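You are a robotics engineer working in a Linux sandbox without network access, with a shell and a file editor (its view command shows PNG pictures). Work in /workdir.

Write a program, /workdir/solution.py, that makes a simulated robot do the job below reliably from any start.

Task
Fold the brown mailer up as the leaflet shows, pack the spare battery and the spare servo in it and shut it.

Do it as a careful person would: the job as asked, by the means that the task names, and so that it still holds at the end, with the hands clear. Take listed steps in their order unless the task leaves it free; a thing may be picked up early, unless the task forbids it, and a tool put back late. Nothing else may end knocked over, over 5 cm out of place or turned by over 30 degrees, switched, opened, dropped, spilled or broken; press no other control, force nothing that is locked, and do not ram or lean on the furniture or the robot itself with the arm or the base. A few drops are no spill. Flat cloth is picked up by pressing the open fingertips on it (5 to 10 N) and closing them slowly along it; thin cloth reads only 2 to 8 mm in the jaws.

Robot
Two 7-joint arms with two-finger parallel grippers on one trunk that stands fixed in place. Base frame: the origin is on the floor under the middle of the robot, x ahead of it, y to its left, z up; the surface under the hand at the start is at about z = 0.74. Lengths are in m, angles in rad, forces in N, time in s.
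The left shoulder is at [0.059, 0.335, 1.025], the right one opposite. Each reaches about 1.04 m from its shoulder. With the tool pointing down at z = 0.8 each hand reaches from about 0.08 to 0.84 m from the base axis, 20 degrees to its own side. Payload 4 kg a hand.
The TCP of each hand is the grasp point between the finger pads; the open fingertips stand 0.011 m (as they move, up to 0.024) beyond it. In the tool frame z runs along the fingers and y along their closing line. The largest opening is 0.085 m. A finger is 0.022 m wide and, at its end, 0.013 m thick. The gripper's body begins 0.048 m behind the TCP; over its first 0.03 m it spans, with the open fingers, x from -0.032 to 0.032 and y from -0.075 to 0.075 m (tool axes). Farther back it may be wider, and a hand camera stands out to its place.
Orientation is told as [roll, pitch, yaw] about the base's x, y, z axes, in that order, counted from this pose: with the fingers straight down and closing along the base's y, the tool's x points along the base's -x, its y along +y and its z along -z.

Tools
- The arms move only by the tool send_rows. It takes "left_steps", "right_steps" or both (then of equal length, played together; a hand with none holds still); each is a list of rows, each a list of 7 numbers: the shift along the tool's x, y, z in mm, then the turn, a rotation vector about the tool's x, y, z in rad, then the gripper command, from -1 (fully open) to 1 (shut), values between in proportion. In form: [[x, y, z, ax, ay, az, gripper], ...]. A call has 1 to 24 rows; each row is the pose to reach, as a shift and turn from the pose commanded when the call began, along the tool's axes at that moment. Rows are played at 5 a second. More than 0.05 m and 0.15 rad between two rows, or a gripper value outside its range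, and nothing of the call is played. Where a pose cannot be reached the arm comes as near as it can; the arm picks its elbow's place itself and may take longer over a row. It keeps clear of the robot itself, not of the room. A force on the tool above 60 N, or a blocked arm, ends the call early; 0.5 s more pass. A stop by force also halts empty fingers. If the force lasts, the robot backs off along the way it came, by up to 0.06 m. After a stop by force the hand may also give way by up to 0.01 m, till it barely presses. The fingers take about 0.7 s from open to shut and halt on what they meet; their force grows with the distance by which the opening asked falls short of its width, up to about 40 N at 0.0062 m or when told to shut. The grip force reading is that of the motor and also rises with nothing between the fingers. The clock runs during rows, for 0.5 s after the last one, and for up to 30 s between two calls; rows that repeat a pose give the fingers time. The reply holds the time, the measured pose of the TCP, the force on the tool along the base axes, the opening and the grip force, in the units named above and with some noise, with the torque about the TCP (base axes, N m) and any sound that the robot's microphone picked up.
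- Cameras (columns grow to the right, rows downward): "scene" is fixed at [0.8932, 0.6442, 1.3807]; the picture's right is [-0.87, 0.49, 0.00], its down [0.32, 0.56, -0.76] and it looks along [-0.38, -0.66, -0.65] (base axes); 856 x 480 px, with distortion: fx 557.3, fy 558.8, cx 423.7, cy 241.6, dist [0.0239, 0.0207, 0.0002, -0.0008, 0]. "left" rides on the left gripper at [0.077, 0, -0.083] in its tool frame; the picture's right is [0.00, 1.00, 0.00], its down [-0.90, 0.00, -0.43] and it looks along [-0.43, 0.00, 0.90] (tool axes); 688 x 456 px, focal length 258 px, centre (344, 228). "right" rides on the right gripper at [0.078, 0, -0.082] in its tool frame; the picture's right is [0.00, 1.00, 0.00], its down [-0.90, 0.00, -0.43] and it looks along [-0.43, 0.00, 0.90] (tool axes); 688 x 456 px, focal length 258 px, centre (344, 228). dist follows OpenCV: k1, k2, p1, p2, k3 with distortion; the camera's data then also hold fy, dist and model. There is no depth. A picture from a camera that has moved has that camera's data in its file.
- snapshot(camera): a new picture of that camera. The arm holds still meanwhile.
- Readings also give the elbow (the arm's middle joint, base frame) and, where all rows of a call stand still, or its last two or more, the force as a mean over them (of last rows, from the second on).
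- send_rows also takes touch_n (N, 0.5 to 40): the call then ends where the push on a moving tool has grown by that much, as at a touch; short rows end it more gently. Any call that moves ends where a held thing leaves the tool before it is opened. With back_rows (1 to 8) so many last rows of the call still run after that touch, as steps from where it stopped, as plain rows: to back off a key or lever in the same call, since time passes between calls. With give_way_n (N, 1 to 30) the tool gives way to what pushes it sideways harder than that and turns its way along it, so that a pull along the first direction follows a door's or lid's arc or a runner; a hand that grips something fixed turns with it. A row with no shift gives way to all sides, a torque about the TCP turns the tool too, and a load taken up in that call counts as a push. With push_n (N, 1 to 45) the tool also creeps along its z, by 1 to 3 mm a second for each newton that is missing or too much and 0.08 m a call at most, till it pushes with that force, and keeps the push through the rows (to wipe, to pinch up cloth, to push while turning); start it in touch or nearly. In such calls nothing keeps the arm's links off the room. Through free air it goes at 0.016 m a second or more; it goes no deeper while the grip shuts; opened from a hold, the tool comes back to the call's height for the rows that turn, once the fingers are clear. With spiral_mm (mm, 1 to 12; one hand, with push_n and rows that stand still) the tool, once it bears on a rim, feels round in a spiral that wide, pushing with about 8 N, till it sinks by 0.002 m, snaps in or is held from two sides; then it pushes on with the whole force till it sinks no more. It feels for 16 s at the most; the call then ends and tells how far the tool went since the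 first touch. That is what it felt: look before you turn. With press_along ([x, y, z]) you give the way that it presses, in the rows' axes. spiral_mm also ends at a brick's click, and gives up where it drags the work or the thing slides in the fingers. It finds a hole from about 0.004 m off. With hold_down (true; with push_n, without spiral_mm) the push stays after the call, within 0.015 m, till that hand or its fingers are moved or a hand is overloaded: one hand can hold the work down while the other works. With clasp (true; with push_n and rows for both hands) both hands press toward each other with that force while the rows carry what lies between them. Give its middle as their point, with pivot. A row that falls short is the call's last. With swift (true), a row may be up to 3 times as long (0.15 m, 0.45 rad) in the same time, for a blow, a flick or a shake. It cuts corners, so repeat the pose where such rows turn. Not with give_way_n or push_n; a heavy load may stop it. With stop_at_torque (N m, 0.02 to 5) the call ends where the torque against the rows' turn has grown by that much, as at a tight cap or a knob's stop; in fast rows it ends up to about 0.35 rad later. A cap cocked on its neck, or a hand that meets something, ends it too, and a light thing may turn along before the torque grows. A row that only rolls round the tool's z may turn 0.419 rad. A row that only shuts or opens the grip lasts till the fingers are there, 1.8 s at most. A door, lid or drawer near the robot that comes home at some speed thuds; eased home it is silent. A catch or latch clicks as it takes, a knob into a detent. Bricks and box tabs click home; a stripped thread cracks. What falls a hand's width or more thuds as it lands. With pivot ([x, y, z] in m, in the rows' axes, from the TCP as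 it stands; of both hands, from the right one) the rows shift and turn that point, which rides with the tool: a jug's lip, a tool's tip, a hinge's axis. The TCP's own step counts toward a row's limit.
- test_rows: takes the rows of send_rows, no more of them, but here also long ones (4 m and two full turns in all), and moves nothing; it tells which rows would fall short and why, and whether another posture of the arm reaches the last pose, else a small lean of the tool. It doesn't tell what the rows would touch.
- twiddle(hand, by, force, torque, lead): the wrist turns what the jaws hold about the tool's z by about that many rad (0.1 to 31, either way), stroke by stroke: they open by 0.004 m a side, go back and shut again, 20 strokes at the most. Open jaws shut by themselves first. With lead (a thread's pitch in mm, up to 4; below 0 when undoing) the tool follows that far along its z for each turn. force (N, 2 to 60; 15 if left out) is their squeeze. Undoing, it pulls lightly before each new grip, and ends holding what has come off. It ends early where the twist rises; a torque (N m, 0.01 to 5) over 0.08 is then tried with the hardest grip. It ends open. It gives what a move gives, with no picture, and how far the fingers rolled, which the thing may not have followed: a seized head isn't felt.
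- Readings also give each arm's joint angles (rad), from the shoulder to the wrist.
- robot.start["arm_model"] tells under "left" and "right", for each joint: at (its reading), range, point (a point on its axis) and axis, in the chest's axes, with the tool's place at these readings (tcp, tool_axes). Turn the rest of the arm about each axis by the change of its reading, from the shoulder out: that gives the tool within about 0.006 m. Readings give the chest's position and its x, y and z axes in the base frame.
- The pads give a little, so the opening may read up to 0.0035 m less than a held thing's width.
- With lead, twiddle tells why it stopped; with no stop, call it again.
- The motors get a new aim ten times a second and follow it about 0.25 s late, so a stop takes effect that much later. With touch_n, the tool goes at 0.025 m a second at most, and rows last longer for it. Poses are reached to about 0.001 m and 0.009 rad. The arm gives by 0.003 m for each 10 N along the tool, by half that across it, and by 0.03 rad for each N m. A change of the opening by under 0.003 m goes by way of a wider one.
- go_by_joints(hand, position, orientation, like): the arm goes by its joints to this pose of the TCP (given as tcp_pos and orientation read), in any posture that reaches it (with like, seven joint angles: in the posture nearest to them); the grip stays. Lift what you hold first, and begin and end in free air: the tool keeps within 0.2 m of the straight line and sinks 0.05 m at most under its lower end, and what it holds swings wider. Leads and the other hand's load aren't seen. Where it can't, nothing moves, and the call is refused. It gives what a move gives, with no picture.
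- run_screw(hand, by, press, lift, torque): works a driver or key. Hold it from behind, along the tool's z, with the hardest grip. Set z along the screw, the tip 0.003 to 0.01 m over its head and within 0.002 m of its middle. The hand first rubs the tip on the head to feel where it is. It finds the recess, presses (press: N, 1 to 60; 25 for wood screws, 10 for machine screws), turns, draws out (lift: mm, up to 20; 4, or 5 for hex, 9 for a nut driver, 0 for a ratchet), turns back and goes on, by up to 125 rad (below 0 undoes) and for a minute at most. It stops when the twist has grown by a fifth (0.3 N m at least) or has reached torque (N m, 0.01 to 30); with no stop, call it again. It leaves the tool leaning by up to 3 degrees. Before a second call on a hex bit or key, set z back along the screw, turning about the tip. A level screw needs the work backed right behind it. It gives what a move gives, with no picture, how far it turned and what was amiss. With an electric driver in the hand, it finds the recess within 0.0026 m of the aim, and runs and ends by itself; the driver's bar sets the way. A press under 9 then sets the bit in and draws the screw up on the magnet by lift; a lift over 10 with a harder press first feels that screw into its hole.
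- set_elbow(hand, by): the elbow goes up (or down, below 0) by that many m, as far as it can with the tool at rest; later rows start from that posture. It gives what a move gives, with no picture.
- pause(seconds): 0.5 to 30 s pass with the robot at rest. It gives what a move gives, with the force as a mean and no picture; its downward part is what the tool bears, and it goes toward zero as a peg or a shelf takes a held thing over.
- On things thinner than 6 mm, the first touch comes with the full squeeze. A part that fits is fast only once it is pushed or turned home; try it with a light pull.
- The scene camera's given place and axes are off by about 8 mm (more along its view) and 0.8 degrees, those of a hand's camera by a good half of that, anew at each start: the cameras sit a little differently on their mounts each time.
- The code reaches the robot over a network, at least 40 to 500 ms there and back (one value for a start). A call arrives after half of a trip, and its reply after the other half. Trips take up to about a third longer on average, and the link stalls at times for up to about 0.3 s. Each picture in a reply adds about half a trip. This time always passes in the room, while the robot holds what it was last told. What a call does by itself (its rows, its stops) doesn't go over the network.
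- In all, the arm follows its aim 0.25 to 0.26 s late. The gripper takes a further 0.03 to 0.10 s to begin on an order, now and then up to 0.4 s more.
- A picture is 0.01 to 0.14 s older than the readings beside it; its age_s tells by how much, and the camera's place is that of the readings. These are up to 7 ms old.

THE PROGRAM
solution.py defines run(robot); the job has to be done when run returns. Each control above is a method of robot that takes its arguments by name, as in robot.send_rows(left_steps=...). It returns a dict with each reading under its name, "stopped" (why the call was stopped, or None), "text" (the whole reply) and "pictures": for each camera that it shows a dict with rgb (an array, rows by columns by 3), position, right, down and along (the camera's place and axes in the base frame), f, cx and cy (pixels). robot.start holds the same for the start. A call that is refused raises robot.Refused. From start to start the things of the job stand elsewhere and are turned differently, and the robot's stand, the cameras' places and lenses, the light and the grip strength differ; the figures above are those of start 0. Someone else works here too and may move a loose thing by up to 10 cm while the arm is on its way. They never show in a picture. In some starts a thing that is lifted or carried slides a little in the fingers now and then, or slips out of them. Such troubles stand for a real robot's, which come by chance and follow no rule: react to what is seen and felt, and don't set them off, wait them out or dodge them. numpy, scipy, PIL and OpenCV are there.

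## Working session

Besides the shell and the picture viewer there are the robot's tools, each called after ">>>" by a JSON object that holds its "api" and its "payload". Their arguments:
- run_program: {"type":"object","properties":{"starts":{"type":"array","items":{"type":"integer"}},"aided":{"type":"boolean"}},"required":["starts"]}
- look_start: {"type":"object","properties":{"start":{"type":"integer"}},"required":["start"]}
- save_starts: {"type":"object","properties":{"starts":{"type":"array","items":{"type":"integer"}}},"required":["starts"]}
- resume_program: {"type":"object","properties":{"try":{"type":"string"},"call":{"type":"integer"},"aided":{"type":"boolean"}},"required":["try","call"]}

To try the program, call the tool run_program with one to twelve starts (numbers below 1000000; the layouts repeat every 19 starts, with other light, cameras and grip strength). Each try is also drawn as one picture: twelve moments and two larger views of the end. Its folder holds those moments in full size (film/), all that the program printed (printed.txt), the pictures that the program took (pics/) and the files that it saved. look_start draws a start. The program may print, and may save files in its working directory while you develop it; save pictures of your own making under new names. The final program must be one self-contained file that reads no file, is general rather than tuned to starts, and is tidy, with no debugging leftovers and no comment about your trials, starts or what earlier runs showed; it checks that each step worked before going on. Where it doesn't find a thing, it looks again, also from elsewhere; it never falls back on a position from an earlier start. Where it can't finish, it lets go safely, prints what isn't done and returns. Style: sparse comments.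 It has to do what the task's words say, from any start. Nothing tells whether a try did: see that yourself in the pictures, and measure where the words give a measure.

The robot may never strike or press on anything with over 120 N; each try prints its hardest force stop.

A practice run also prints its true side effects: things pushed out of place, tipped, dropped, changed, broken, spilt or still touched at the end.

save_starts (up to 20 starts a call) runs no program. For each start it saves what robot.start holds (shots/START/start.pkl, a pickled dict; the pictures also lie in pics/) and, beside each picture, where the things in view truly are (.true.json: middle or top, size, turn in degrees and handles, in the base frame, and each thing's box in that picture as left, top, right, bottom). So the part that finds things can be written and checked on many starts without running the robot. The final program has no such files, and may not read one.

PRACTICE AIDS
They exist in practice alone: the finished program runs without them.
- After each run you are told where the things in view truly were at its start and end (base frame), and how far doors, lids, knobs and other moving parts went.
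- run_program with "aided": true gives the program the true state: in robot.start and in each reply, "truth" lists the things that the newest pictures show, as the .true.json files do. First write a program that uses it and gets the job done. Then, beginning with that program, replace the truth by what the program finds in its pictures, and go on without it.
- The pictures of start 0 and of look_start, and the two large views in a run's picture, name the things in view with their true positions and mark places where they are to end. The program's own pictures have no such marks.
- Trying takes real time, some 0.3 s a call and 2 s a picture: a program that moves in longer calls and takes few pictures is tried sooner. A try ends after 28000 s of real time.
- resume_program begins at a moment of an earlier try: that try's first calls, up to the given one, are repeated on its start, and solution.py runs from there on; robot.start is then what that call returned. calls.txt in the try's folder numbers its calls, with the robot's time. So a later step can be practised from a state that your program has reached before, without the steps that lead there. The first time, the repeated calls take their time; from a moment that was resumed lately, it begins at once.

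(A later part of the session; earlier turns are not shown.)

View /workdir/tmp/a.png

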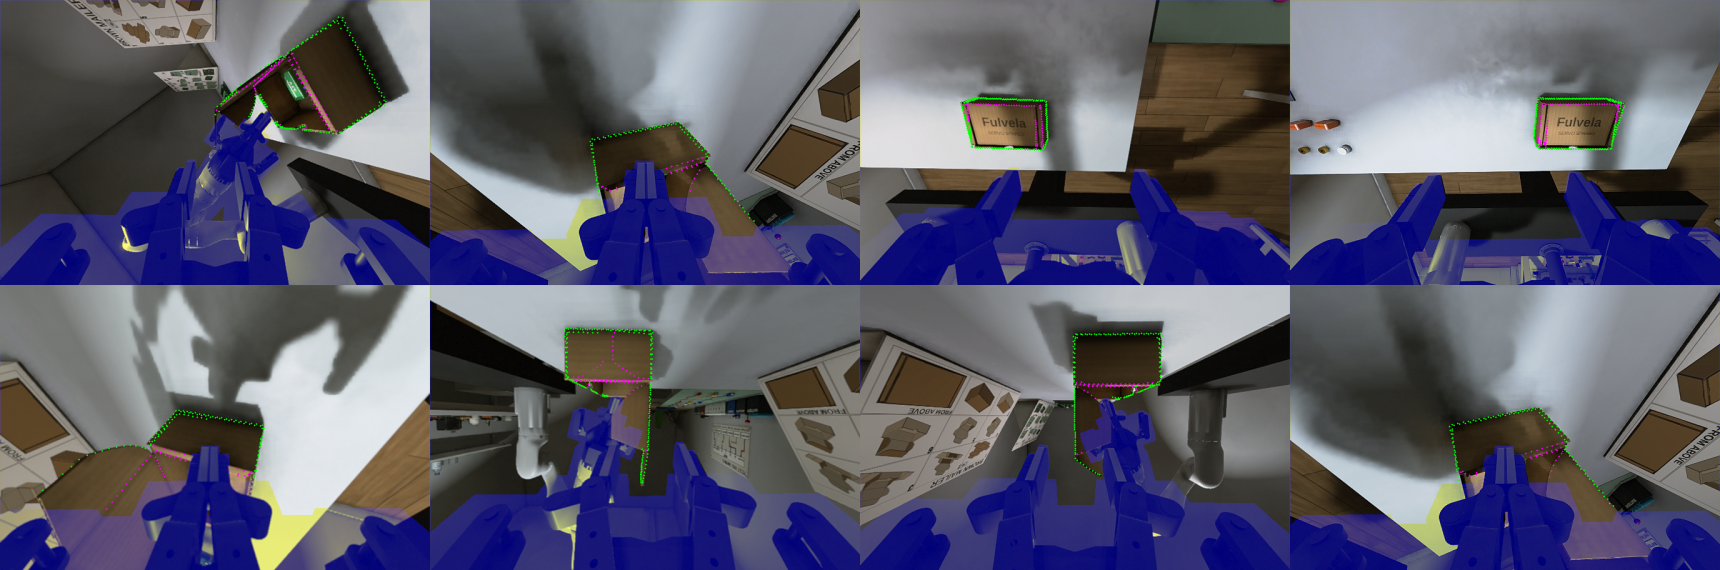

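```bash
cd /workdir; ls; wc -l src/*.py dev/*.py; cat r.sh b.sh
```

```text
__pycache__
b.sh
dev
mk.sh
pics
r.sh
runs
shots
solution.py
src
start0
tmp
   143 src/a_geometry.py
   158 src/b_arms.py
   111 src/c_blank.py
   239 src/d_sight.py
   114 src/e_table.py
   104 src/f_poses.py
   156 src/g_bench.py
   431 src/h_job.py
    15 dev/e1.py
    16 dev/e10.py
    44 dev/e11.py
     9 dev/e12.py
    43 dev/e13.py
    20 dev/e14.py
    12 dev/e15.py
     3 dev/e16.py
     6 dev/e17.py
     3 dev/e18.py
    15 dev/e19.py
    20 dev/e2.py
     6 dev/e20.py
    13 dev/e21.py
     5 dev/e22.py
    10 dev/e23.py
    26 dev/e3.py
     9 dev/e4.py
    18 dev/e5.py
    35 dev/e6.py
    16 dev/e7.py
    23 dev/e8.py
    32 dev/e9.py
    89 dev/harness.py
   146 dev/lib0.py
    81 dev/lib1.py
    49 dev/lib2.py
    75 dev/lib3.py
    93 dev/lib4.py
    37 dev/model.py
    22 dev/off.py
     1 dev/opt.py
    22 dev/probe.py
    19 dev/s1.py
    54 dev/sim.py
  2543 total
#!/bin/bash
# r.sh [-r RUN STAGE] ["python statements"]: build the dev program
cd /workdir; : > dev/opt.py
if [ "$1" = -r ]; then read n st < runs/$2/state$3.txt; echo "STATE = '$st'" >> dev/opt.py; echo "resume $2 call $n"; shift 3; fi
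echo "$1" >> dev/opt.py; ./b.sh probe harness opt
#!/bin/bash
cd /workdir; F=""; for n in "$@"; do F="$F dev/$n.py"; done; cat src/*.py $F > solution.py; python3 -m py_compile solution.py && python3 -m pyflakes solution.py 2>/dev/null
```

```bash
cd /workdir; cat src/a_geometry.py src/b_arms.py src/c_blank.py
```

```text
"""Folds the brown mailer, packs the battery and the servo in it and shuts it.

Lengths are in mm and angles in degrees. The mailer's frame has its origin under the middle
of its floor, x to the right and y toward the lid. A side is +1 for right and -1 for left,
for the hands as for the flaps. A pose is (TCP position, tool axes, finger gap).
"""
import collections
import itertools
import re

import cv2
import numpy as np
from scipy.spatial.transform import Rotation

X, Y, Z = np.eye(3)
RIGHT, LEFT = SIDES = 1, -1
NAME = {RIGHT: 'right', LEFT: 'left'}
DOWN = np.diag([-1., 1., -1.])
TIP = np.array([(i * x, j * y, z) for x, y, z in ((11, 6.5, 0), (7.5, 13, -6)) for i in SIDES for j in SIDES])


class Failed(Exception):
    pass


def check(condition, trouble):
    if not condition:
        raise Failed(trouble)


def V(*a):
    return np.array(a, float)


def cosd(a):
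    return np.cos(np.radians(a))


def sind(a):
    return np.sin(np.radians(a))


def wrap(a):
    return (a + 180) % 360 - 180


def norm(v):
    return float(np.linalg.norm(v))


def unit(v):
    return np.asarray(v, float) / norm(v)


def rotvec(v):
    return cv2.Rodrigues(np.asarray(v, float))[0]


def rot(axis, a):
    return rotvec(unit(axis) * np.radians(a))


def turn_of(R):
    return Rotation.from_matrix(R).as_rotvec()


def sweep(a, b, step):
    return list(np.linspace(a, b, int(np.ceil(abs(b - a) / step)) + 1))


def keyed(keys, step):
    """Keyframes filled in so that their first three numbers change by small steps."""
    keys = np.array(keys, float)
    out = [keys[0]]
    for a, b in zip(keys, keys[1:]):
        n = int(max(1, np.ceil(np.abs(b - a)[:3].sum() / step)))
        out += [a + (b - a) * k / n for k in range(1, n + 1)]
    return out


class Frame:
    def __init__(self, x, y, yaw, z):
        self.origin, self.yaw, self.R = V(x, y, z), yaw, rot(Z, yaw)

    def to_base(self, p):
        return self.origin + np.asarray(p, float) @ self.R.T

    def from_base(self, p):
        return (p - self.origin) @ self.R

    def pose(self, pose):
        return self.to_base(pose[0]), self.R @ pose[1], pose[2]

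    def moved(self, dx, dy, dyaw=0, dz=0):
        return Frame(self.origin[0] + dx, self.origin[1] + dy, self.yaw + dyaw, self.origin[2] + dz)

    def apart(self, other):
        """How far a point 120 mm from the middle may be from its place in the other frame."""
        return norm(self.origin - other.origin) + 2.1 * abs(wrap(self.yaw - other.yaw))


def hand(heading, lean_x=0, lean_y=0, side=RIGHT):
    """Tool axes with the camera's side at this heading and the wrist leaning toward +x, +y; mirrored for LEFT."""
    if side == LEFT:
        heading, lean_x = 180 - heading, -lean_x
    return rotvec(np.radians([-lean_y, lean_x, 0])) @ rot(Z, heading - 180) @ DOWN


def heading_and_lean(R):
    axis = np.cross(Z, -R[:, 2])
    lean = axis * np.arctan2(norm(axis), -R[2, 2]) / max(norm(axis), 1e-9)
    x = rotvec(-lean) @ R[:, 0]
    return np.degrees(np.arctan2(x[1], x[0])), lean


def tip_length(gap):
    return float(np.interp(gap, [0, 10, 20, 40, 60, 85], [24, 24.3, 24.1, 22.5, 19, 11]))


def put(tip, R, gap=0, at=(0, 0)):
    """The pose that brings the point `at` of the fingertips' plane to `tip`."""
    return np.array(tip, float) - R @ V(at[0], at[1], tip_length(gap)), R, gap


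def shifted(pose, *by):
    return pose[0] + V(*by), pose[1], pose[2]


def opened(pose, gap):
    return pose[0], pose[1], gap


def hand_boxes(gap):
    """The hand's bulk as boxes in tool axes."""
    t, g = tip_length(gap), gap / 2
    finger = [(11, g, g + 6.5, t - 37.5, t), (7.5, g + 6.5, g + 13, t - 39, t - 6), (13.5, g + 1, g + 31, t - 58, t - 39),
              (19.5, max(2, g - 12), g + 16, -60, t - 45), (19.5, 42, 75, -98, -36)]
    boxes = [((-x, s * y0, z0), (x, s * y1, z1)) for s in SIDES for x, y0, y1, z0, z1 in finger]
    boxes += [((-32, -42, -100), (32, 42, -48)), ((-44, -44, -330), (44, 44, -100)),
              ((36, -15, -128), (101, 15, -82)), ((36, -46, -195), (88, 46, -150))]
    return np.array([list(itertools.product(*zip(*box))) for box in boxes], float)


class Chain:
    """One arm's kinematics, for telling which way its wrist has to turn."""
    REST = V(-.2, .4, -.5, 1.6, .2, 1.3, 0)

    def __init__(self, start, side):
        model, chest = start['arm_model'][NAME[side]], V(*start['chest position']) * 1000
        self.at, self.limits = np.array(model['at']), np.array(model['range'])
        self.points = np.array(model['point']) * 1000 + chest
        self.axes = [unit(a) for a in model['axis']]
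        self.tcp = np.array(model['tcp']) * 1000 + chest
        self.R = rotvec(turn_of(np.array(model['tool_axes']).T))
        self.shoulder = self.points[1]

    def forward(self, q):
        R, t, points, axes = np.eye(3), np.zeros(3), [], []
        for point, axis, angle in zip(self.points, self.axes, q - self.at):
            points.append(R @ point + t)
            axes.append(R @ axis)
            R = R @ rotvec(axis * angle)
            t = points[-1] - R @ point
        return R @ self.tcp + t, R @ self.R, np.array(points), np.array(axes)

    def follow(self, q, poses, steps=3):
        q = np.array(q, float)
        for (p, R, _), _ in itertools.product(poses, range(steps)):
            tcp, tool, points, axes = self.forward(q)
            J = np.vstack([np.cross(axes, tcp - points).T / 300, axes.T])
            inverse = J.T @ np.linalg.inv(J @ J.T + 1e-2 * np.eye(6))
            pull = V(.1, 0, .1, 0, .1, 0, 0) * (self.REST - q)
            dq = inverse @ (np.r_[(p - tcp) / 300, turn_of(R @ tool.T)] - J @ pull) + pull
            q += dq / max(1, 2 * np.abs(dq).max())
        return q

    def stretch(self, p, R):
        return np.linalg.norm(p - 311 * R[:, 2] - self.shoulder, axis=-1)


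class Arms:
    def __init__(self, robot):
        self.robot, self.reply, self.aim, self.heard = robot, robot.start, {}, ''
        self.chain = {s: Chain(robot.start, s) for s in SIDES}
        for s in SIDES:
            self.aim[s] = self.pose(s)

    def read(self, s, what):
        return np.array(self.reply[NAME[s] + '_' + what], float)

    def force(self, s):
        return self.read(s, 'ft_force')

    def gap(self, s):
        return float(self.read(s, 'finger_gap')) * 1000

    def pose(self, s):
        R = Rotation.from_euler('xyz', self.read(s, 'orientation')).as_matrix() @ DOWN
        return self.read(s, 'tcp_pos') * 1000, R, min(85, self.gap(s))

    def tip(self, s):
        p, R, gap = self.pose(s)
        return p + R[:, 2] * tip_length(gap)

    def sync(self, s):
        self.aim[s] = opened(self.pose(s), self.aim[s][2])

    def wait(self, seconds):
        self.reply = self.robot.pause(seconds=seconds)

    def fill(self, paths, step):
        """Rows for the hands in step with each other; a shorter path waits at its end."""
        rows, last = {s: [] for s in paths}, {s: self.aim[s] for s in paths}
        for i in range(max(map(len, paths.values()))):
            goal = {s: path[min(i, len(path) - 1)] for s, path in paths.items()}
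            turn = {s: turn_of(last[s][1].T @ goal[s][1]) for s in paths}
            n = int(max(max(norm(goal[s][0] - last[s][0]) / step, norm(turn[s]) / .14) for s in paths)) + 1
            for s, k in itertools.product(paths, np.arange(1, n + 1) / n):
                (p0, R0, g0), (p1, _, g1) = last[s], goal[s]
                rows[s].append((p0 + (p1 - p0) * k, R0 @ rotvec(turn[s] * k), g0 + (g1 - g0) * k))
            last = goal
        return rows

    def steps(self, rows):
        return {NAME[s] + '_steps': [[*map(float, self.aim[s][1].T @ (p - self.aim[s][0])),
                                      *map(float, turn_of(self.aim[s][1].T @ R)), float(np.clip(1 - gap / 42.5, -1, 1))]
                                     for p, R, gap in path] for s, path in rows.items()}

    def play(self, paths, step=25, **options):
        """Runs the hands through their poses; returns why it ended early, if it did."""
        rows, self.heard = self.fill(paths, step), ''
        while any(rows.values()):
            batch = {s: path[:24] for s, path in rows.items()}
            self.reply = self.robot.send_rows(**self.steps(batch), **options)
            text, stopped = self.reply['text'], self.reply['stopped']
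            self.heard += ' '.join(line for line in text.splitlines() if line.startswith('heard'))
            self.aim.update({s: path[-1] for s, path in batch.items()})
            stopped = stopped or next((why for why in ('out of reach', 'as much as was asked') if why in text), None)
            if stopped or 'push_n' in options:
                for s in rows:
                    self.sync(s)
            if stopped and ('held thing left' not in stopped or options):
                return stopped
            if stopped:
                done = max(1, int(re.search(r'row (\d+)', stopped).group(1)) - 1)
                rest = {s: path[done:] or path[-1:] for s, path in rows.items()}
                rows = self.fill(rest, 48)
            else:
                rows = {s: path[24:] for s, path in rows.items()}
        return None

    def glide(self, s, goal, top, spin=0):
        """Up to `top`, across while turning, and down to the goal. It sinks early only to stay within reach."""
        (p0, R0, g0), (p1, R1, g1) = self.aim[s], goal
        (a0, lean0), (a1, lean1) = heading_and_lean(R0), heading_and_lean(R1)
        turn, lowest = wrap(a1 - a0) + 360 * spin, max(top, min(p0[2], p1[2]))
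        n = int(max(norm((p1 - p0)[:2]) / 42, (abs(np.radians(turn)) + norm(lean1 - lean0)) / .135)) + 1
        across = []
        for k in np.linspace(0, 1, n + 1):
            p, R = V(*(p0 + (p1 - p0) * k)[:2], max(top, p0[2], p1[2])), rotvec(lean0 + (lean1 - lean0) * k) @ hand(a0 + turn * k)
            while self.chain[s].stretch(p, R) > 700 and p[2] > lowest + 5:
                p[2] -= 5
            across.append((p, R, g0 + (g1 - g0) * k))
        return ([(V(*p0[:2], z), R0, g0) for z in sweep(p0[2], across[0][0][2], 42)[1:]] + across[1:]
                + [(V(*p1[:2], z), R1, g1) for z in sweep(across[-1][0][2], p1[2], 35)[1:]])

    def reach(self, goals, top=0):
        """Moves through free air, turning each hand the way that its last joint allows."""
        paths = {}
        for s, goal in goals.items():
            paths[s] = self.glide(s, goal, top)
            roll = self.chain[s].follow(self.read(s, 'joint angles'), paths[s][::-2][::-1])[6]
            if abs(roll) > np.pi:
                paths[s] = self.glide(s, goal, top, -s * int(np.sign(roll)))
        stopped = self.play(paths, 48)
        if stopped == 'out of reach':
            stopped = self.play({s: self.glide(s, goal, top) for s, goal in goals.items()}, 48)
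        if stopped:
            raise Failed('a hand did not get to its place: ' + stopped)

    def bear(self, s, force, shift=None):
        """Pushes straight down and keeps that push while the other hand works."""
        path = [self.aim[s]] * 8 if shift is None else [shifted(self.aim[s], *shift * k) for k in (.5, 1, 1, 1)]
        self.play({s: path}, push_n=force, hold_down=True, press_along=(-Z @ self.aim[s][1]).tolist())

    def lift(self, *sides, by=60, gap=None):
        """Takes the load off, opens if asked to, and rises."""
        paths = {}
        for s in sides:
            load = self.force(s) * (norm(self.force(s)) > 3)
            free = shifted(self.aim[s], *load * V(.8, .8, .4))
            paths[s] = [shifted(self.aim[s], *load * V(.4, .4, .2)), free, free]
            if gap is not None:
                free = opened(free, gap)
                paths[s] += [free, free]
            paths[s] += [shifted(free, 0, 0, z) for z in (4, 12, by)]
        self.play(paths)
        for s in sides:
            self.sync(s)


def arc(x, y, radius, a, b):
    return [(x + radius * cosd(k), y + radius * sind(k)) for k in np.linspace(a, b, 5)]


def cut_panels():
    """name: (parent, point on the crease, its direction, outline) in the flat blank."""
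    def both(half):
        return half + [(-x, y) for x, y in half[::-1]]

    panels = {'floor': (None, (0, 0), (1, 0), both([(78.3, -46.5), (78.3, 46.5)])),
              'front': ('floor', (0, -46.5), (-1, 0), both(arc(0, -98.5, 10, 90, 0) + [(75, -98.5), (75, -46.5)])),
              'back': ('floor', (0, 46.5), (1, 0), both([(75, 46.5), (75, 99.6)])),
              'lid': ('back', (0, 99.6), (1, 0), both([(67.3, 99.6), (67.3, 189.1)])),
              'tuck': ('lid', (0, 189.1), (1, 0), both([(62, 189.1)] + arc(40, 213.5, 22, 0, 90)))}
    ear = [(75, 49), (113, 49), (117, 53), (117, 81.5), (92, 96.5), (75, 97.5)]
    paired = {'front ear': ('front', 75, [(x, -y) for x, y in ear[::-1]]),
              'back ear': ('back', 75, ear),
              'outer': ('floor', 78.3, [(78.3, -48), (131.3, -48), (131.3, 48), (78.3, 48)]),
              'top': ('outer', 131.3, [(131.3, -44), (138.2, -44), (138.2, 44), (131.3, 44)]),
              'inner': ('top', 138.2, [(138.2, -44), (189, -41), (189, -9), (191.5, -8), (191.5, 8), (189, 9),
                                       (189, 41), (138.2, 44)]),
              'wing': ('lid', 67.3, [(67.3, 102), (76, 104), (85, 109), (94, 117), (102, 127), (111.3, 143),
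                                     (111.3, 167), (67.3, 182)])}
    for s, (name, (parent, x, outline)) in itertools.product(SIDES, paired.items()):
        panels[name, s] = ((parent, s) if parent in paired else parent, (s * x, 0), (0, -s),
                           [(s * a, b) for a, b in outline[::s]])
    return panels


class Blank:
    """The card as panels 3 mm thick, hinged at half their thickness."""
    PANELS = cut_panels()
    NAMES = list(PANELS)

    def __init__(self):
        self.label = np.full((1000, 1000), -1, 'i2')
        self.moves = np.eye(len(self.NAMES), dtype=bool)
        self.parent, rim = [], []
        for k, (parent, _, _, outline) in enumerate(self.PANELS.values()):
            self.parent.append(self.NAMES.index(parent) if parent else 0)
            self.moves[k] |= self.moves[self.parent[k]]
            corners = np.array(outline)
            cv2.fillPoly(self.label, [np.round(corners * 2 + 500).astype('i4')], k)
            for a, b in zip(corners, np.roll(corners, -1, 0)):
                n = int(norm(b - a) / 5 + .3)
                rim += [(*(a + (b - a) * (i + .5) / n), 1.5, *unit(b - a), 0, k) for i in range(n)]
        rim = np.array(rim)
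        self.points, self.along, self.owner = rim[:, :3], rim[:, 3:6], rim[:, 6].astype(int)
        self.outward = np.cross(self.along, Z)
        self.pivots = np.array([(*p[1], 1.5) for p in self.PANELS.values()])
        self.axes = np.array([(*p[2], 0.) for p in self.PANELS.values()])

    def fold(self, angles):
        """Each panel's rotation and shift from its place in the flat blank."""
        R, t = [np.eye(3)], [np.zeros(3)]
        for k, name in enumerate(self.NAMES[1:], 1):
            up = self.parent[k]
            R.append(R[up] @ rotvec(self.axes[k] * np.radians(angles.get(name, 0))))
            t.append(R[up] @ self.pivots[k] + t[up] - R[k] @ self.pivots[k])
        return np.array(R), np.array(t)

    def beyond(self, creases):
        """Which panels turn with any of these creases."""
        return self.moves[:, [self.NAMES.index(name) for name in creases]].any(1)

    def first_hit(self, R, t, eye, points):
        """Where the rays from the eye through the points meet card, as a share of the way to the points."""
        e = np.einsum('kj,kji->ki', eye - t, R)[:, None]
        d = (points - eye) @ R
        share = (1.5 - e[..., 2]) / np.where(abs(d[..., 2]) < 1e-6, 1e-6, d[..., 2])
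        u, v = np.clip((e[..., :2] + share[..., None] * d[..., :2]) * 2 + 500.5, 0, 999).astype(int).transpose(2, 0, 1)
        hit = (self.label[v, u] == np.arange(len(R))[:, None]) & (share > 0)
        return np.where(hit, share, np.inf).min(0)

    def edges(self, angles, eye, panels=None):
        """Panel edges in sight of the eye: points, outward directions, panels and whether no card is behind."""
        R, t = self.fold(angles)
        pick = slice(None) if panels is None else panels[self.owner]
        owner = self.owner[pick]
        middle, along, outward = (np.einsum('nij,nj->ni', R[owner], v[pick]) for v in (self.points, self.along, self.outward))
        middle, normal = middle + t[owner], R[owner][:, :, 2]
        ray = middle - eye
        distance = np.linalg.norm(ray, axis=1)
        across = np.cross(ray, along)
        length = np.linalg.norm(across, axis=1)
        across *= (np.sign((across * outward).sum(1)) / (length + 1e-9))[:, None]
        near, outer = -np.sign((ray * normal).sum(1)), np.sign((across * normal).sum(1))
        points = middle + normal * (1.5 * (near + RIM_SHARE * (outer - near)))[:, None]
        seen = (self.first_hit(R, t, eye, points) > 1 - 4 / distance) & (length > .3 * distance)
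        beyond = np.min([self.first_hit(R, t, eye, points + across * (1.5 + distance * k)[:, None]) for k in (.008, .02)], 0)
        seen &= beyond > 1 + 4 / distance
        return points[seen], across[seen], owner[seen], np.isinf(beyond[seen])

    def levers(self, angles, points, owner, creases):
        """How the points move for a degree at each of these creases."""
        R, t = self.fold(angles)
        return [np.radians(np.cross(R[k] @ self.axes[k], points - R[k] @ self.pivots[k] - t[k]))
                * self.moves[owner, k][:, None] for k in creases]

    def filling(self, angles, step=4):
        """Points all over the card."""
        R, t = self.fold(angles)
        v, u = np.array(np.nonzero(self.label[::2 * step, ::2 * step] >= 0)) * 2 * step
        owner, points = self.label[v, u], np.c_[u / 2 - 250, v / 2 - 250, np.full(len(u), 1.5)]
        return np.einsum('nij,nj->ni', R[owner], points) + t[owner]


RIM_SHARE = .5
BLANK = Blank()
```

```bash
cd /workdir; cat src/d_sight.py src/e_table.py
```

```text
def sample(image, uv):
    uv = np.asarray(uv, 'f4')
    return cv2.remap(image, uv[..., 0], uv[..., 1], cv2.INTER_LINEAR, borderMode=cv2.BORDER_REPLICATE)


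def blur(image, sigma):
    return cv2.GaussianBlur(image, (0, 0), sigma)


def warmth(rgb):
    return np.log((rgb[..., 0] + 5) / (rgb[..., 2] + 5))


class View:
    """A hand camera's picture. `mount` is that camera's shared correction: shift and turn in its own axes."""

    def __init__(self, picture, side, mount, hands):
        self.rgb = np.asarray(picture['rgb'], 'f4')
        self.side, self.mount = side, mount
        self.f, self.centre = picture['f'], V(picture['cx'], picture['cy']) - .5
        self.given = V(*picture['position']) * 1000, rotvec(turn_of(np.array([picture[k] for k in ('right', 'down', 'along')]).T))
        self.update()
        covered = np.zeros(self.rgb.shape[:2], 'u1')
        for p, R, gap in hands:
            for box in hand_boxes(gap) @ R.T + p:
                uv, depth = self.project(np.linspace(box[::2], box[1::2], 9).reshape(-1, 3))
                if (depth > 12).sum() > 2:
                    cv2.fillConvexPoly(covered, cv2.convexHull(np.round(uv[depth > 12]).astype('i4')), 1)
        covered[[0, -1]], covered[:, [0, -1]] = 1, 1
        self.room = cv2.distanceTransform(1 - covered, cv2.DIST_L2, 3)

    def update(self):
        p, R = self.given
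        self.eye, self.axes = p + R @ self.mount[:3], R @ rotvec(np.radians(self.mount[3:]))

    def project(self, points):
        q = (points - self.eye) @ self.axes
        return self.centre + self.f * q[..., :2] / np.maximum(q[..., 2:], 1), q[..., 2]

    def cast(self, uv, z):
        ray = np.c_[(uv - self.centre) / self.f, np.ones(len(uv))] @ self.axes.T
        return self.eye + ray * ((z - self.eye[2]) / ray[:, 2])[:, None]

    def from_above(self, grid):
        """The picture's colours at these points of the room, and where it shows them."""
        uv, depth = self.project(grid)
        return sample(self.rgb, uv), (sample(self.room, uv) > 4) & (depth > 20)

    def edges(self, frame, angles, panels=None):
        points, across, owner, free = BLANK.edges(angles, frame.from_base(self.eye), panels)
        if not len(points):
            return points, across, owner, free, np.zeros((0, 2)), np.zeros((0, 2))
        uv, depth = self.project(frame.to_base(points))
        normal = self.project(frame.to_base(points + across))[0] - uv
        normal /= np.linalg.norm(normal, axis=1)[:, None] + 1e-9
        shown = (sample(self.room, uv[None])[0] > 5) & (depth > 25)
        return tuple(v[shown] for v in (points, across, owner, free, uv, normal))

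    def profiles(self, uv, normal, span):
        """The colours across each edge point, and how much the card's colour fades at each pixel on the way."""
        line = uv[:, None] + normal[:, None] * np.arange(-span - 3, span + 4)[:, None]
        tangent = (normal[:, ::-1] * (1, -1))[:, None]
        rgb = np.mean([sample(self.rgb, line + tangent * k) for k in (-2, -1, 0, 1, 2)], 0)
        warm, n = warmth(rgb), 2 * span + 1
        step = sum(warm[:, k:k + n] - warm[:, 6 - k:6 - k + n] for k in range(3)) / 3
        return rgb, step * (sample(self.room, line)[:, 3:-3] > 2)

    def support(self, frame, angles, panels):
        """By how much the edges of these panels that the picture bears out outnumber the others."""
        _, _, _, free, uv, normal = self.edges(frame, angles, panels)
        if not len(uv):
            return 0
        rgb, step = self.profiles(uv, normal, 2)
        light = np.log(rgb.sum(2) + 15)
        line = np.minimum(abs(light[:, 4:-2] - light[:, 2:-4]).max(1) / .2, 1)
        outline = np.clip((step * (.6, .9, 1, .9, .6)).max(1) / np.maximum(step.max(1), .4), 0, 1)
        card = warmth(rgb[:, :3]).mean(1) > .3
        return (card * np.where(free, np.maximum(outline, .5 * line), .8 * line) - .45).sum()

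    def find_outline(self, uv, normal, span):
        """How many pixels along its normal each point lies from a step out of card colour, and if there is one."""
        (rgb, step), rows = self.profiles(uv, normal, span), np.arange(len(uv))
        best = (np.minimum(step, .5 + step / 5) * (1 - .4 * np.linspace(-1, 1, 2 * span + 1) ** 2)).argmax(1)
        near = rgb[rows[:, None], best[:, None] + np.arange(7)]
        card = near[..., 0] - near[..., 2] * (near[:, 5:, 0].sum(1) / (near[:, 5:, 2].sum(1) + 1))[:, None]
        fall = np.maximum(-np.diff(card), 0) ** 2 + 1e-6
        return best - span + fall @ (np.arange(6) - 2.5) / fall.sum(1), step[rows, best] > .25


def fit(views, frame, angles, spread, panels=None, spans=(14, 8, 5, 3, 3), calibrate=False):
    """Lays the model's outline on the pictures. `spread` tells how far each crease may be from its given angle.

    Returns the frame, the angles and the share of the outline that was found where the model has it.
    """
    creases = [BLANK.NAMES.index(name) for name in spread]
    mounts = {v.side: v.mount for v in views} if calibrate else {}
    prior = 1 / V(30, 30, 10, *spread.values(), *[5, 5, 5, .6, .6, .6] * len(mounts)) ** 2
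    n, angles, share = 3 + len(creases), dict(angles), 0
    change = np.r_[np.zeros(n), np.ravel(list(mounts.values()))]
    for span in spans:
        rows, misses, total = [], [], 0
        for view in views:
            points, across, owner, free, uv, normal = view.edges(frame, angles, panels)
            if not free.any():
                continue
            points, across, owner, uv, normal = (v[free] for v in (points, across, owner, uv, normal))
            miss, found = view.find_outline(uv, normal, span)
            world, out = frame.to_base(points), across @ frame.R.T
            J = np.zeros((len(points), len(prior)))
            J[:, :2] = out[:, :2]
            J[:, 2:n] = np.transpose([(lever * across).sum(1) for lever in
                                      [np.radians(np.cross(Z, points))] + BLANK.levers(angles, points, owner, creases)])
            if calibrate:
                k = n + 6 * list(mounts).index(view.side)
                J[:, k:k + 6] = -np.c_[out @ view.axes, np.radians(np.cross(world - view.eye, out)) @ view.axes]
            rows.append((J * np.linalg.norm(view.project(world + out)[0] - uv, axis=1)[:, None])[found])
            misses.append(miss[found])
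            total += len(points)
        if not total:
            break
        J, miss, step = np.vstack(rows), np.concatenate(misses), np.zeros(len(prior))
        for scale in span * V(1, .7, .5, .35, .25, .25):
            weight = .1 / (1 + ((miss - J @ step) / scale) ** 2) ** 2
            step = np.linalg.solve(J.T * weight @ J + np.diag(prior), J.T @ (weight * miss) - prior * change)
        change += step
        frame = frame.moved(*step[:3])
        angles.update({name: angles.get(name, 0) + d for name, d in zip(spread, step[3:])})
        for mount, d in zip(mounts.values(), step[n:].reshape(-1, 6)):
            mount += d
        for view in views:
            view.update()
        share = (abs(miss - J @ step) < 1.5).sum() / max(total, 60)
    return frame, angles, share


def table_grid(z, cell):
    return np.stack([*np.meshgrid(np.arange(60., 1000, cell), np.arange(-560., 700, cell), indexing='ij'),
                     np.full((len(range(60, 1000, cell)), len(range(-560, 700, cell))), z)], -1)


def find_blank(views, z):
    """Searches the whole table for the flat blank's outline."""
    cell, half = 4, 64
    grid = table_grid(z, cell)
    slope, count = np.zeros((2, *grid.shape[:2]), 'f4'), 0
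    for view in views:
        rgb, shown = view.from_above(grid)
        step = np.array(np.gradient(blur(warmth(rgb), 1.5)))
        slope += step / np.maximum(np.hypot(*step), .12) * cv2.erode(shown.astype('u1'), np.ones((5, 5)))
        count = count + shown
    slope /= np.maximum(count, 1)
    points, across, _, free = BLANK.edges({}, V(0, 50, 1e4))
    found = []
    for yaw in range(-180, 180, 4):
        R = rot(Z, yaw)
        i, j = np.round(points[free] @ R.T / cell + half).astype(int).T[:2]
        kernel = np.zeros((2, 2 * half + 1, 2 * half + 1), 'f4')
        kernel[:, i, j] = -(across[free] @ R.T).T[:2]
        score = sum(cv2.filter2D(s, -1, k, borderType=cv2.BORDER_CONSTANT) for s, k in zip(slope, kernel))
        at = np.unravel_index(score.argmax(), score.shape)
        found.append((score[at] / free.sum(), *grid[at][:2], yaw))
    score, x, y, yaw = max(found)
    return Frame(x, y, yaw, z), score


def search(views, frame, angles, panels):
    """Searches round the mailer's last place for the outline of these panels."""
    shifts = np.array([(x, y, 0) for x in range(-120, 121, 6) for y in range(-120, 121, 6)])
    slopes = []
    for view in views:
        slope = np.dstack(np.gradient(blur(warmth(view.rgb), 3))[::-1])
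        slopes.append(slope / np.maximum(np.linalg.norm(slope, axis=2), .04)[..., None] * (view.room > 5)[..., None])
    found = []
    for turn in range(-48, 49, 4):
        turned, score = frame.moved(0, 0, turn), np.zeros(len(shifts))
        for view, slope in zip(views, slopes):
            points, across, _, free = BLANK.edges(angles, turned.from_base(view.eye), panels)
            points, across = turned.to_base(points[free][::2]), across[free][::2] @ turned.R.T
            if len(points):
                normal = view.project(points + across)[0] - view.project(points)[0]
                normal /= np.linalg.norm(normal, axis=1)[:, None] + 1e-9
                score -= (sample(slope, view.project(points + shifts[:, None])[0]) * normal).sum((1, 2))
        found.append((score.max(), *shifts[score.argmax(), :2], turn))
    return frame.moved(*max(found)[1:])


def hue(rgb, channel):
    """From 0 to 1: how far this colour channel stands out above the other two."""
    tone = np.log(rgb + 10)
    return np.clip((tone[..., channel] - np.delete(tone, channel, -1).max(-1) - .1) / .2, 0, 1)


def find_item(views, item, frame):
    """Searches the whole table for a patch of the item's colour and size."""
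    grid = table_grid(frame.origin[2] + 12, 4)
    total, count = 0, 0
    for view in views:
        rgb, shown = view.from_above(grid)
        total, count = total + hue(rgb, ITEMS[item].channel) * shown, count + shown
    radius = np.hypot(*np.mgrid[-48:49:4, -48:49:4])
    middle, ring = radius < 22, (radius > 38) & (radius < 49)
    score = cv2.filter2D((total / np.maximum(count, 1)).astype('f4'), -1, middle / middle.sum() - 4 * ring / ring.sum())
    score -= np.maximum(np.linalg.norm(grid - frame.origin, axis=2) - 400, 0) / 300
    at = np.unravel_index(score.argmax(), score.shape)
    return grid[at] if score[at] > .15 else None


def find_grip(view, item, near):
    """The frame in which the fingers, closing along x, take the item, and the offset of its middle along y."""
    kind, half = ITEMS[item], 70
    u = np.arange(-half, half + 1.)
    grid = near + np.stack([*np.meshgrid(u, u), np.full((len(u), len(u)), 3)], -1)
    rgb, shown = view.from_above(grid)
    colour = (hue(rgb, kind.channel) * shown).astype('f4')
    square = np.stack(np.meshgrid(u[half - 36:half + 37], u[half - 36:half + 37]), -1)
    for boxes, label, offset in kind.faces:
        found = []
        for yaw in range(0, 360, 3):
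            local = square @ rot(Z, yaw)[:2, :2]
            depth = [np.minimum(local - b[:2], b[2:] - local).min(2) for b in (label, *boxes)]
            inside = np.clip(np.max(depth[1:], 0) + .5, 0, 1)
            weight = inside * (depth[0] < 0) - (1 - inside) * (np.max(depth[1:], 0) > -7)
            score = cv2.filter2D(colour, -1, weight, borderType=cv2.BORDER_CONSTANT)
            at = np.unravel_index(score.argmax(), score.shape)
            found.append((score[at] / weight[weight > 0].sum(), *grid[at][:2], yaw))
        score, x, y, yaw = max(found)
        if score > .5:
            return Frame(x, y, yaw, near[2] - 12), offset
    return None


# Each face that an item may show: its coloured boxes and its label as (x0, y0, x1, y1) about the grip, and its middle.
Item = collections.namedtuple('Item', 'channel width faces')
ITEMS = {'battery': Item(1, 30, [([(-15, -26, 15, 26)], (-7, -21, 7, 21), 0),
                                 ([(-8, -26, 8, 26)], (0, 0, 0, 0), 0)]),
         'servo': Item(2, 33, [([(-16.5, -9.5, 16.5, 21.5), (-22.5, 14.5, 22.5, 18), (-8, 21, 8, 26)], (-14, -10, 14, 11), 8),
                               ([(-8.5, -17, 8.5, 17)], (0, 0, 0, 0), 0)])}


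class Table:
    """A map of the table top: how far each place is from its edge and from what stands on it."""
    CELL = 4

    def __init__(self, views, frame, items):
        self.grid = table_grid(frame.origin[2], self.CELL)
        covered = self.mask([frame.to_base(BLANK.filling({}))]) | self.grown(self.mask([[p] for p in items]), 44)
        covered = self.grown(covered, 12)
        known = self.grown(covered, 16) & ~covered
        maps = [(view.side, *view.from_above(self.grid)) for view in views]
        patches = []
        for side in SIDES:
            tones = [(np.log(blur(rgb, .9) + 10) @ TINTS, shown) for s, rgb, shown in maps if s == side]
            usual = np.median(np.vstack([tone[known & shown] for tone, shown in tones]), 0)
            for tone, shown in tones:
                steep = np.sqrt((np.array(np.gradient(tone, axis=(0, 1))) ** 2).sum((0, 3)))
                even = shown & (steep < .07) & (abs(tone - usual) < (1.5, .55, .3)).all(2)
                patches.append(cv2.connectedComponents(self.grown(even, -8).astype('u1'))[1])
        free = known.copy()
        for _, patch in itertools.product(range(2), patches):
            met = np.bincount(patch[free], minlength=patch.max() + 1) > 25
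            free |= met[patch] & (patch > 0)
        free &= ~known | np.any(patches, 0)
        top = np.zeros(free.shape, 'u1')
        cv2.fillConvexPoly(top, cv2.convexHull(cv2.findNonZero(self.grown(free, 14).astype('u1'))), 1)
        free = self.grown(self.grown(free | covered, 34), -20)
        self.inside = self.distance(top > 0) - self.distance(top == 0)
        self.clear = self.distance(free | (self.inside < 12))

    def cells(self, points):
        return (np.asarray(points)[..., :2] - self.grid[0, 0, :2]) / self.CELL

    def at(self, field, points):
        i, j = np.moveaxis(np.clip(np.round(self.cells(points)).astype(int), 0, np.array(field.shape) - 1), -1, 0)
        return field[i, j]

    def mask(self, clouds):
        mask = np.zeros(self.grid.shape[:2], bool)
        for points in clouds:
            i, j = np.clip(np.round(self.cells(points)).astype(int), 0, np.array(mask.shape) - 1).T
            mask[i, j] = True
        return mask

    def distance(self, mask):
        return cv2.distanceTransform(mask.astype('u1'), cv2.DIST_L2, 5) * self.CELL

    def grown(self, mask, by):
        return self.distance(~mask) <= by if by > 0 else self.distance(mask) > -by

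    def lack(self, field, origins, points, margin):
        """By how much the worst of the points, set off from each origin, misses the margin."""
        return np.maximum(margin - self.at(field, origins[..., None, :] + points), 0).max(-1)

    def work_places(self, chains):
        """Where to lay the blank for raising its front and back, and where for all the rest."""
        z, R = self.grid[0, 0, 2], rot(Z, -90)
        origins = np.array([(x, y, z) for x in range(315, 600, 5) for y in range(-180, 220, 10)])

        def both(*points):
            return np.array([(s * x, y, 0) for x, y in points for s in SIDES]) @ R.T

        def stretch(point, pick):
            return pick([chain.stretch(origins + R @ point, DOWN) for chain in chains.values()], 0)

        rim = BLANK.points[::3]
        first = (self.lack(self.inside, origins, both((28, -98.5)), 10) + self.lack(self.inside, origins, both((160, 0)), 20)
                 + self.lack(self.clear, origins, np.vstack([rim @ R.T, both((15, 264))]), 8)
                 + np.maximum(stretch(V(0, 265, 24), np.min) - 690, 0)
                 + np.linalg.norm((origins - V(335, 20, z)) * (.03, .06, 0), axis=1))
        second = (self.lack(self.inside, origins, both((200, -26)), 8)
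                  + self.lack(self.clear, origins, np.vstack([rim[rim[:, 1] < 100] @ R.T, both((230, 0))]), 12)
                  + np.linalg.norm((origins - V(450, 10, z)) * .06, axis=1))
        third = (self.lack(self.inside, origins, both((80, -50)), 20) + self.lack(self.clear, origins, both((110, 100)), 12)
                 + np.linalg.norm((origins - V(440, 10, z)) * .06, axis=1))
        return [Frame(*origins[cost.argmin(), :2], -90, z) for cost in (first, second, third)]

    def route(self, start, goal, points):
        """Frames from start to goal that turn the blank where there is most room."""
        pivot, turn = V(0, 60, 0), wrap(goal.yaw - start.yaw)
        a, b = start.to_base(pivot), goal.to_base(pivot)
        vias = (a + b) / 2 + np.array([(x, y, 0) for x in range(-150, 151, 15) for y in range(-150, 151, 15)])

        def along(via, k):
            share = np.interp(k, [0, .2, .8, 1], [0, 0, 1, 1]) if abs(turn) > 20 else k
            middle = via + (a - via) * max(0, 1 - k / .3) + (b - via) * max(0, k / .3 - 7 / 3)
            return middle, start.yaw + turn * share

        cost = .1 * (np.linalg.norm(vias - a, axis=1) ** 2 + np.linalg.norm(vias - b, axis=1) ** 2) ** .5
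        for k in np.linspace(0, 1, 21):
            middle, yaw = along(vias, k)
            turned = (points - pivot) @ rot(Z, yaw).T
            cost += (self.lack(self.clear, middle, turned, 10) + self.lack(self.inside, middle, np.zeros((1, 3)), 100)
                     + np.maximum(170 - middle[:, 0] - turned[:, 0].min(), 0) / 2)
        frames = [start]
        for k in np.linspace(0, 1, 400):
            middle, yaw = along(vias[cost.argmin()], k)
            frame = Frame(*(middle - rot(Z, yaw) @ pivot)[:2], yaw, a[2])
            if frame.apart(frames[-1]) > 6:
                frames.append(frame)
        return frames + [goal]

    def parking(self, taken, item, others, chain):
        """A place for the item that is clear of the area taken."""
        places = self.grid + V(0, 0, 12)
        stretch = chain.stretch(places, DOWN)
        margins = [self.inside - 40, self.clear - 65, self.distance(~taken) - 55, 670 - stretch, stretch - 290,
                   places[..., 0] - 230, *[np.linalg.norm(places - p, axis=2) - 85 for p in others]]
        cost = np.maximum(-np.array(margins), 0).sum(0) + .03 * np.linalg.norm(places - item, axis=2)
        return places[np.unravel_index(cost.argmin(), cost.shape)]


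TINTS = np.array([[1 / 3, 1 / 3, 1 / 3], [2.5, 0, -2.5], [-1.25, 2.5, -1.25]]).T
```

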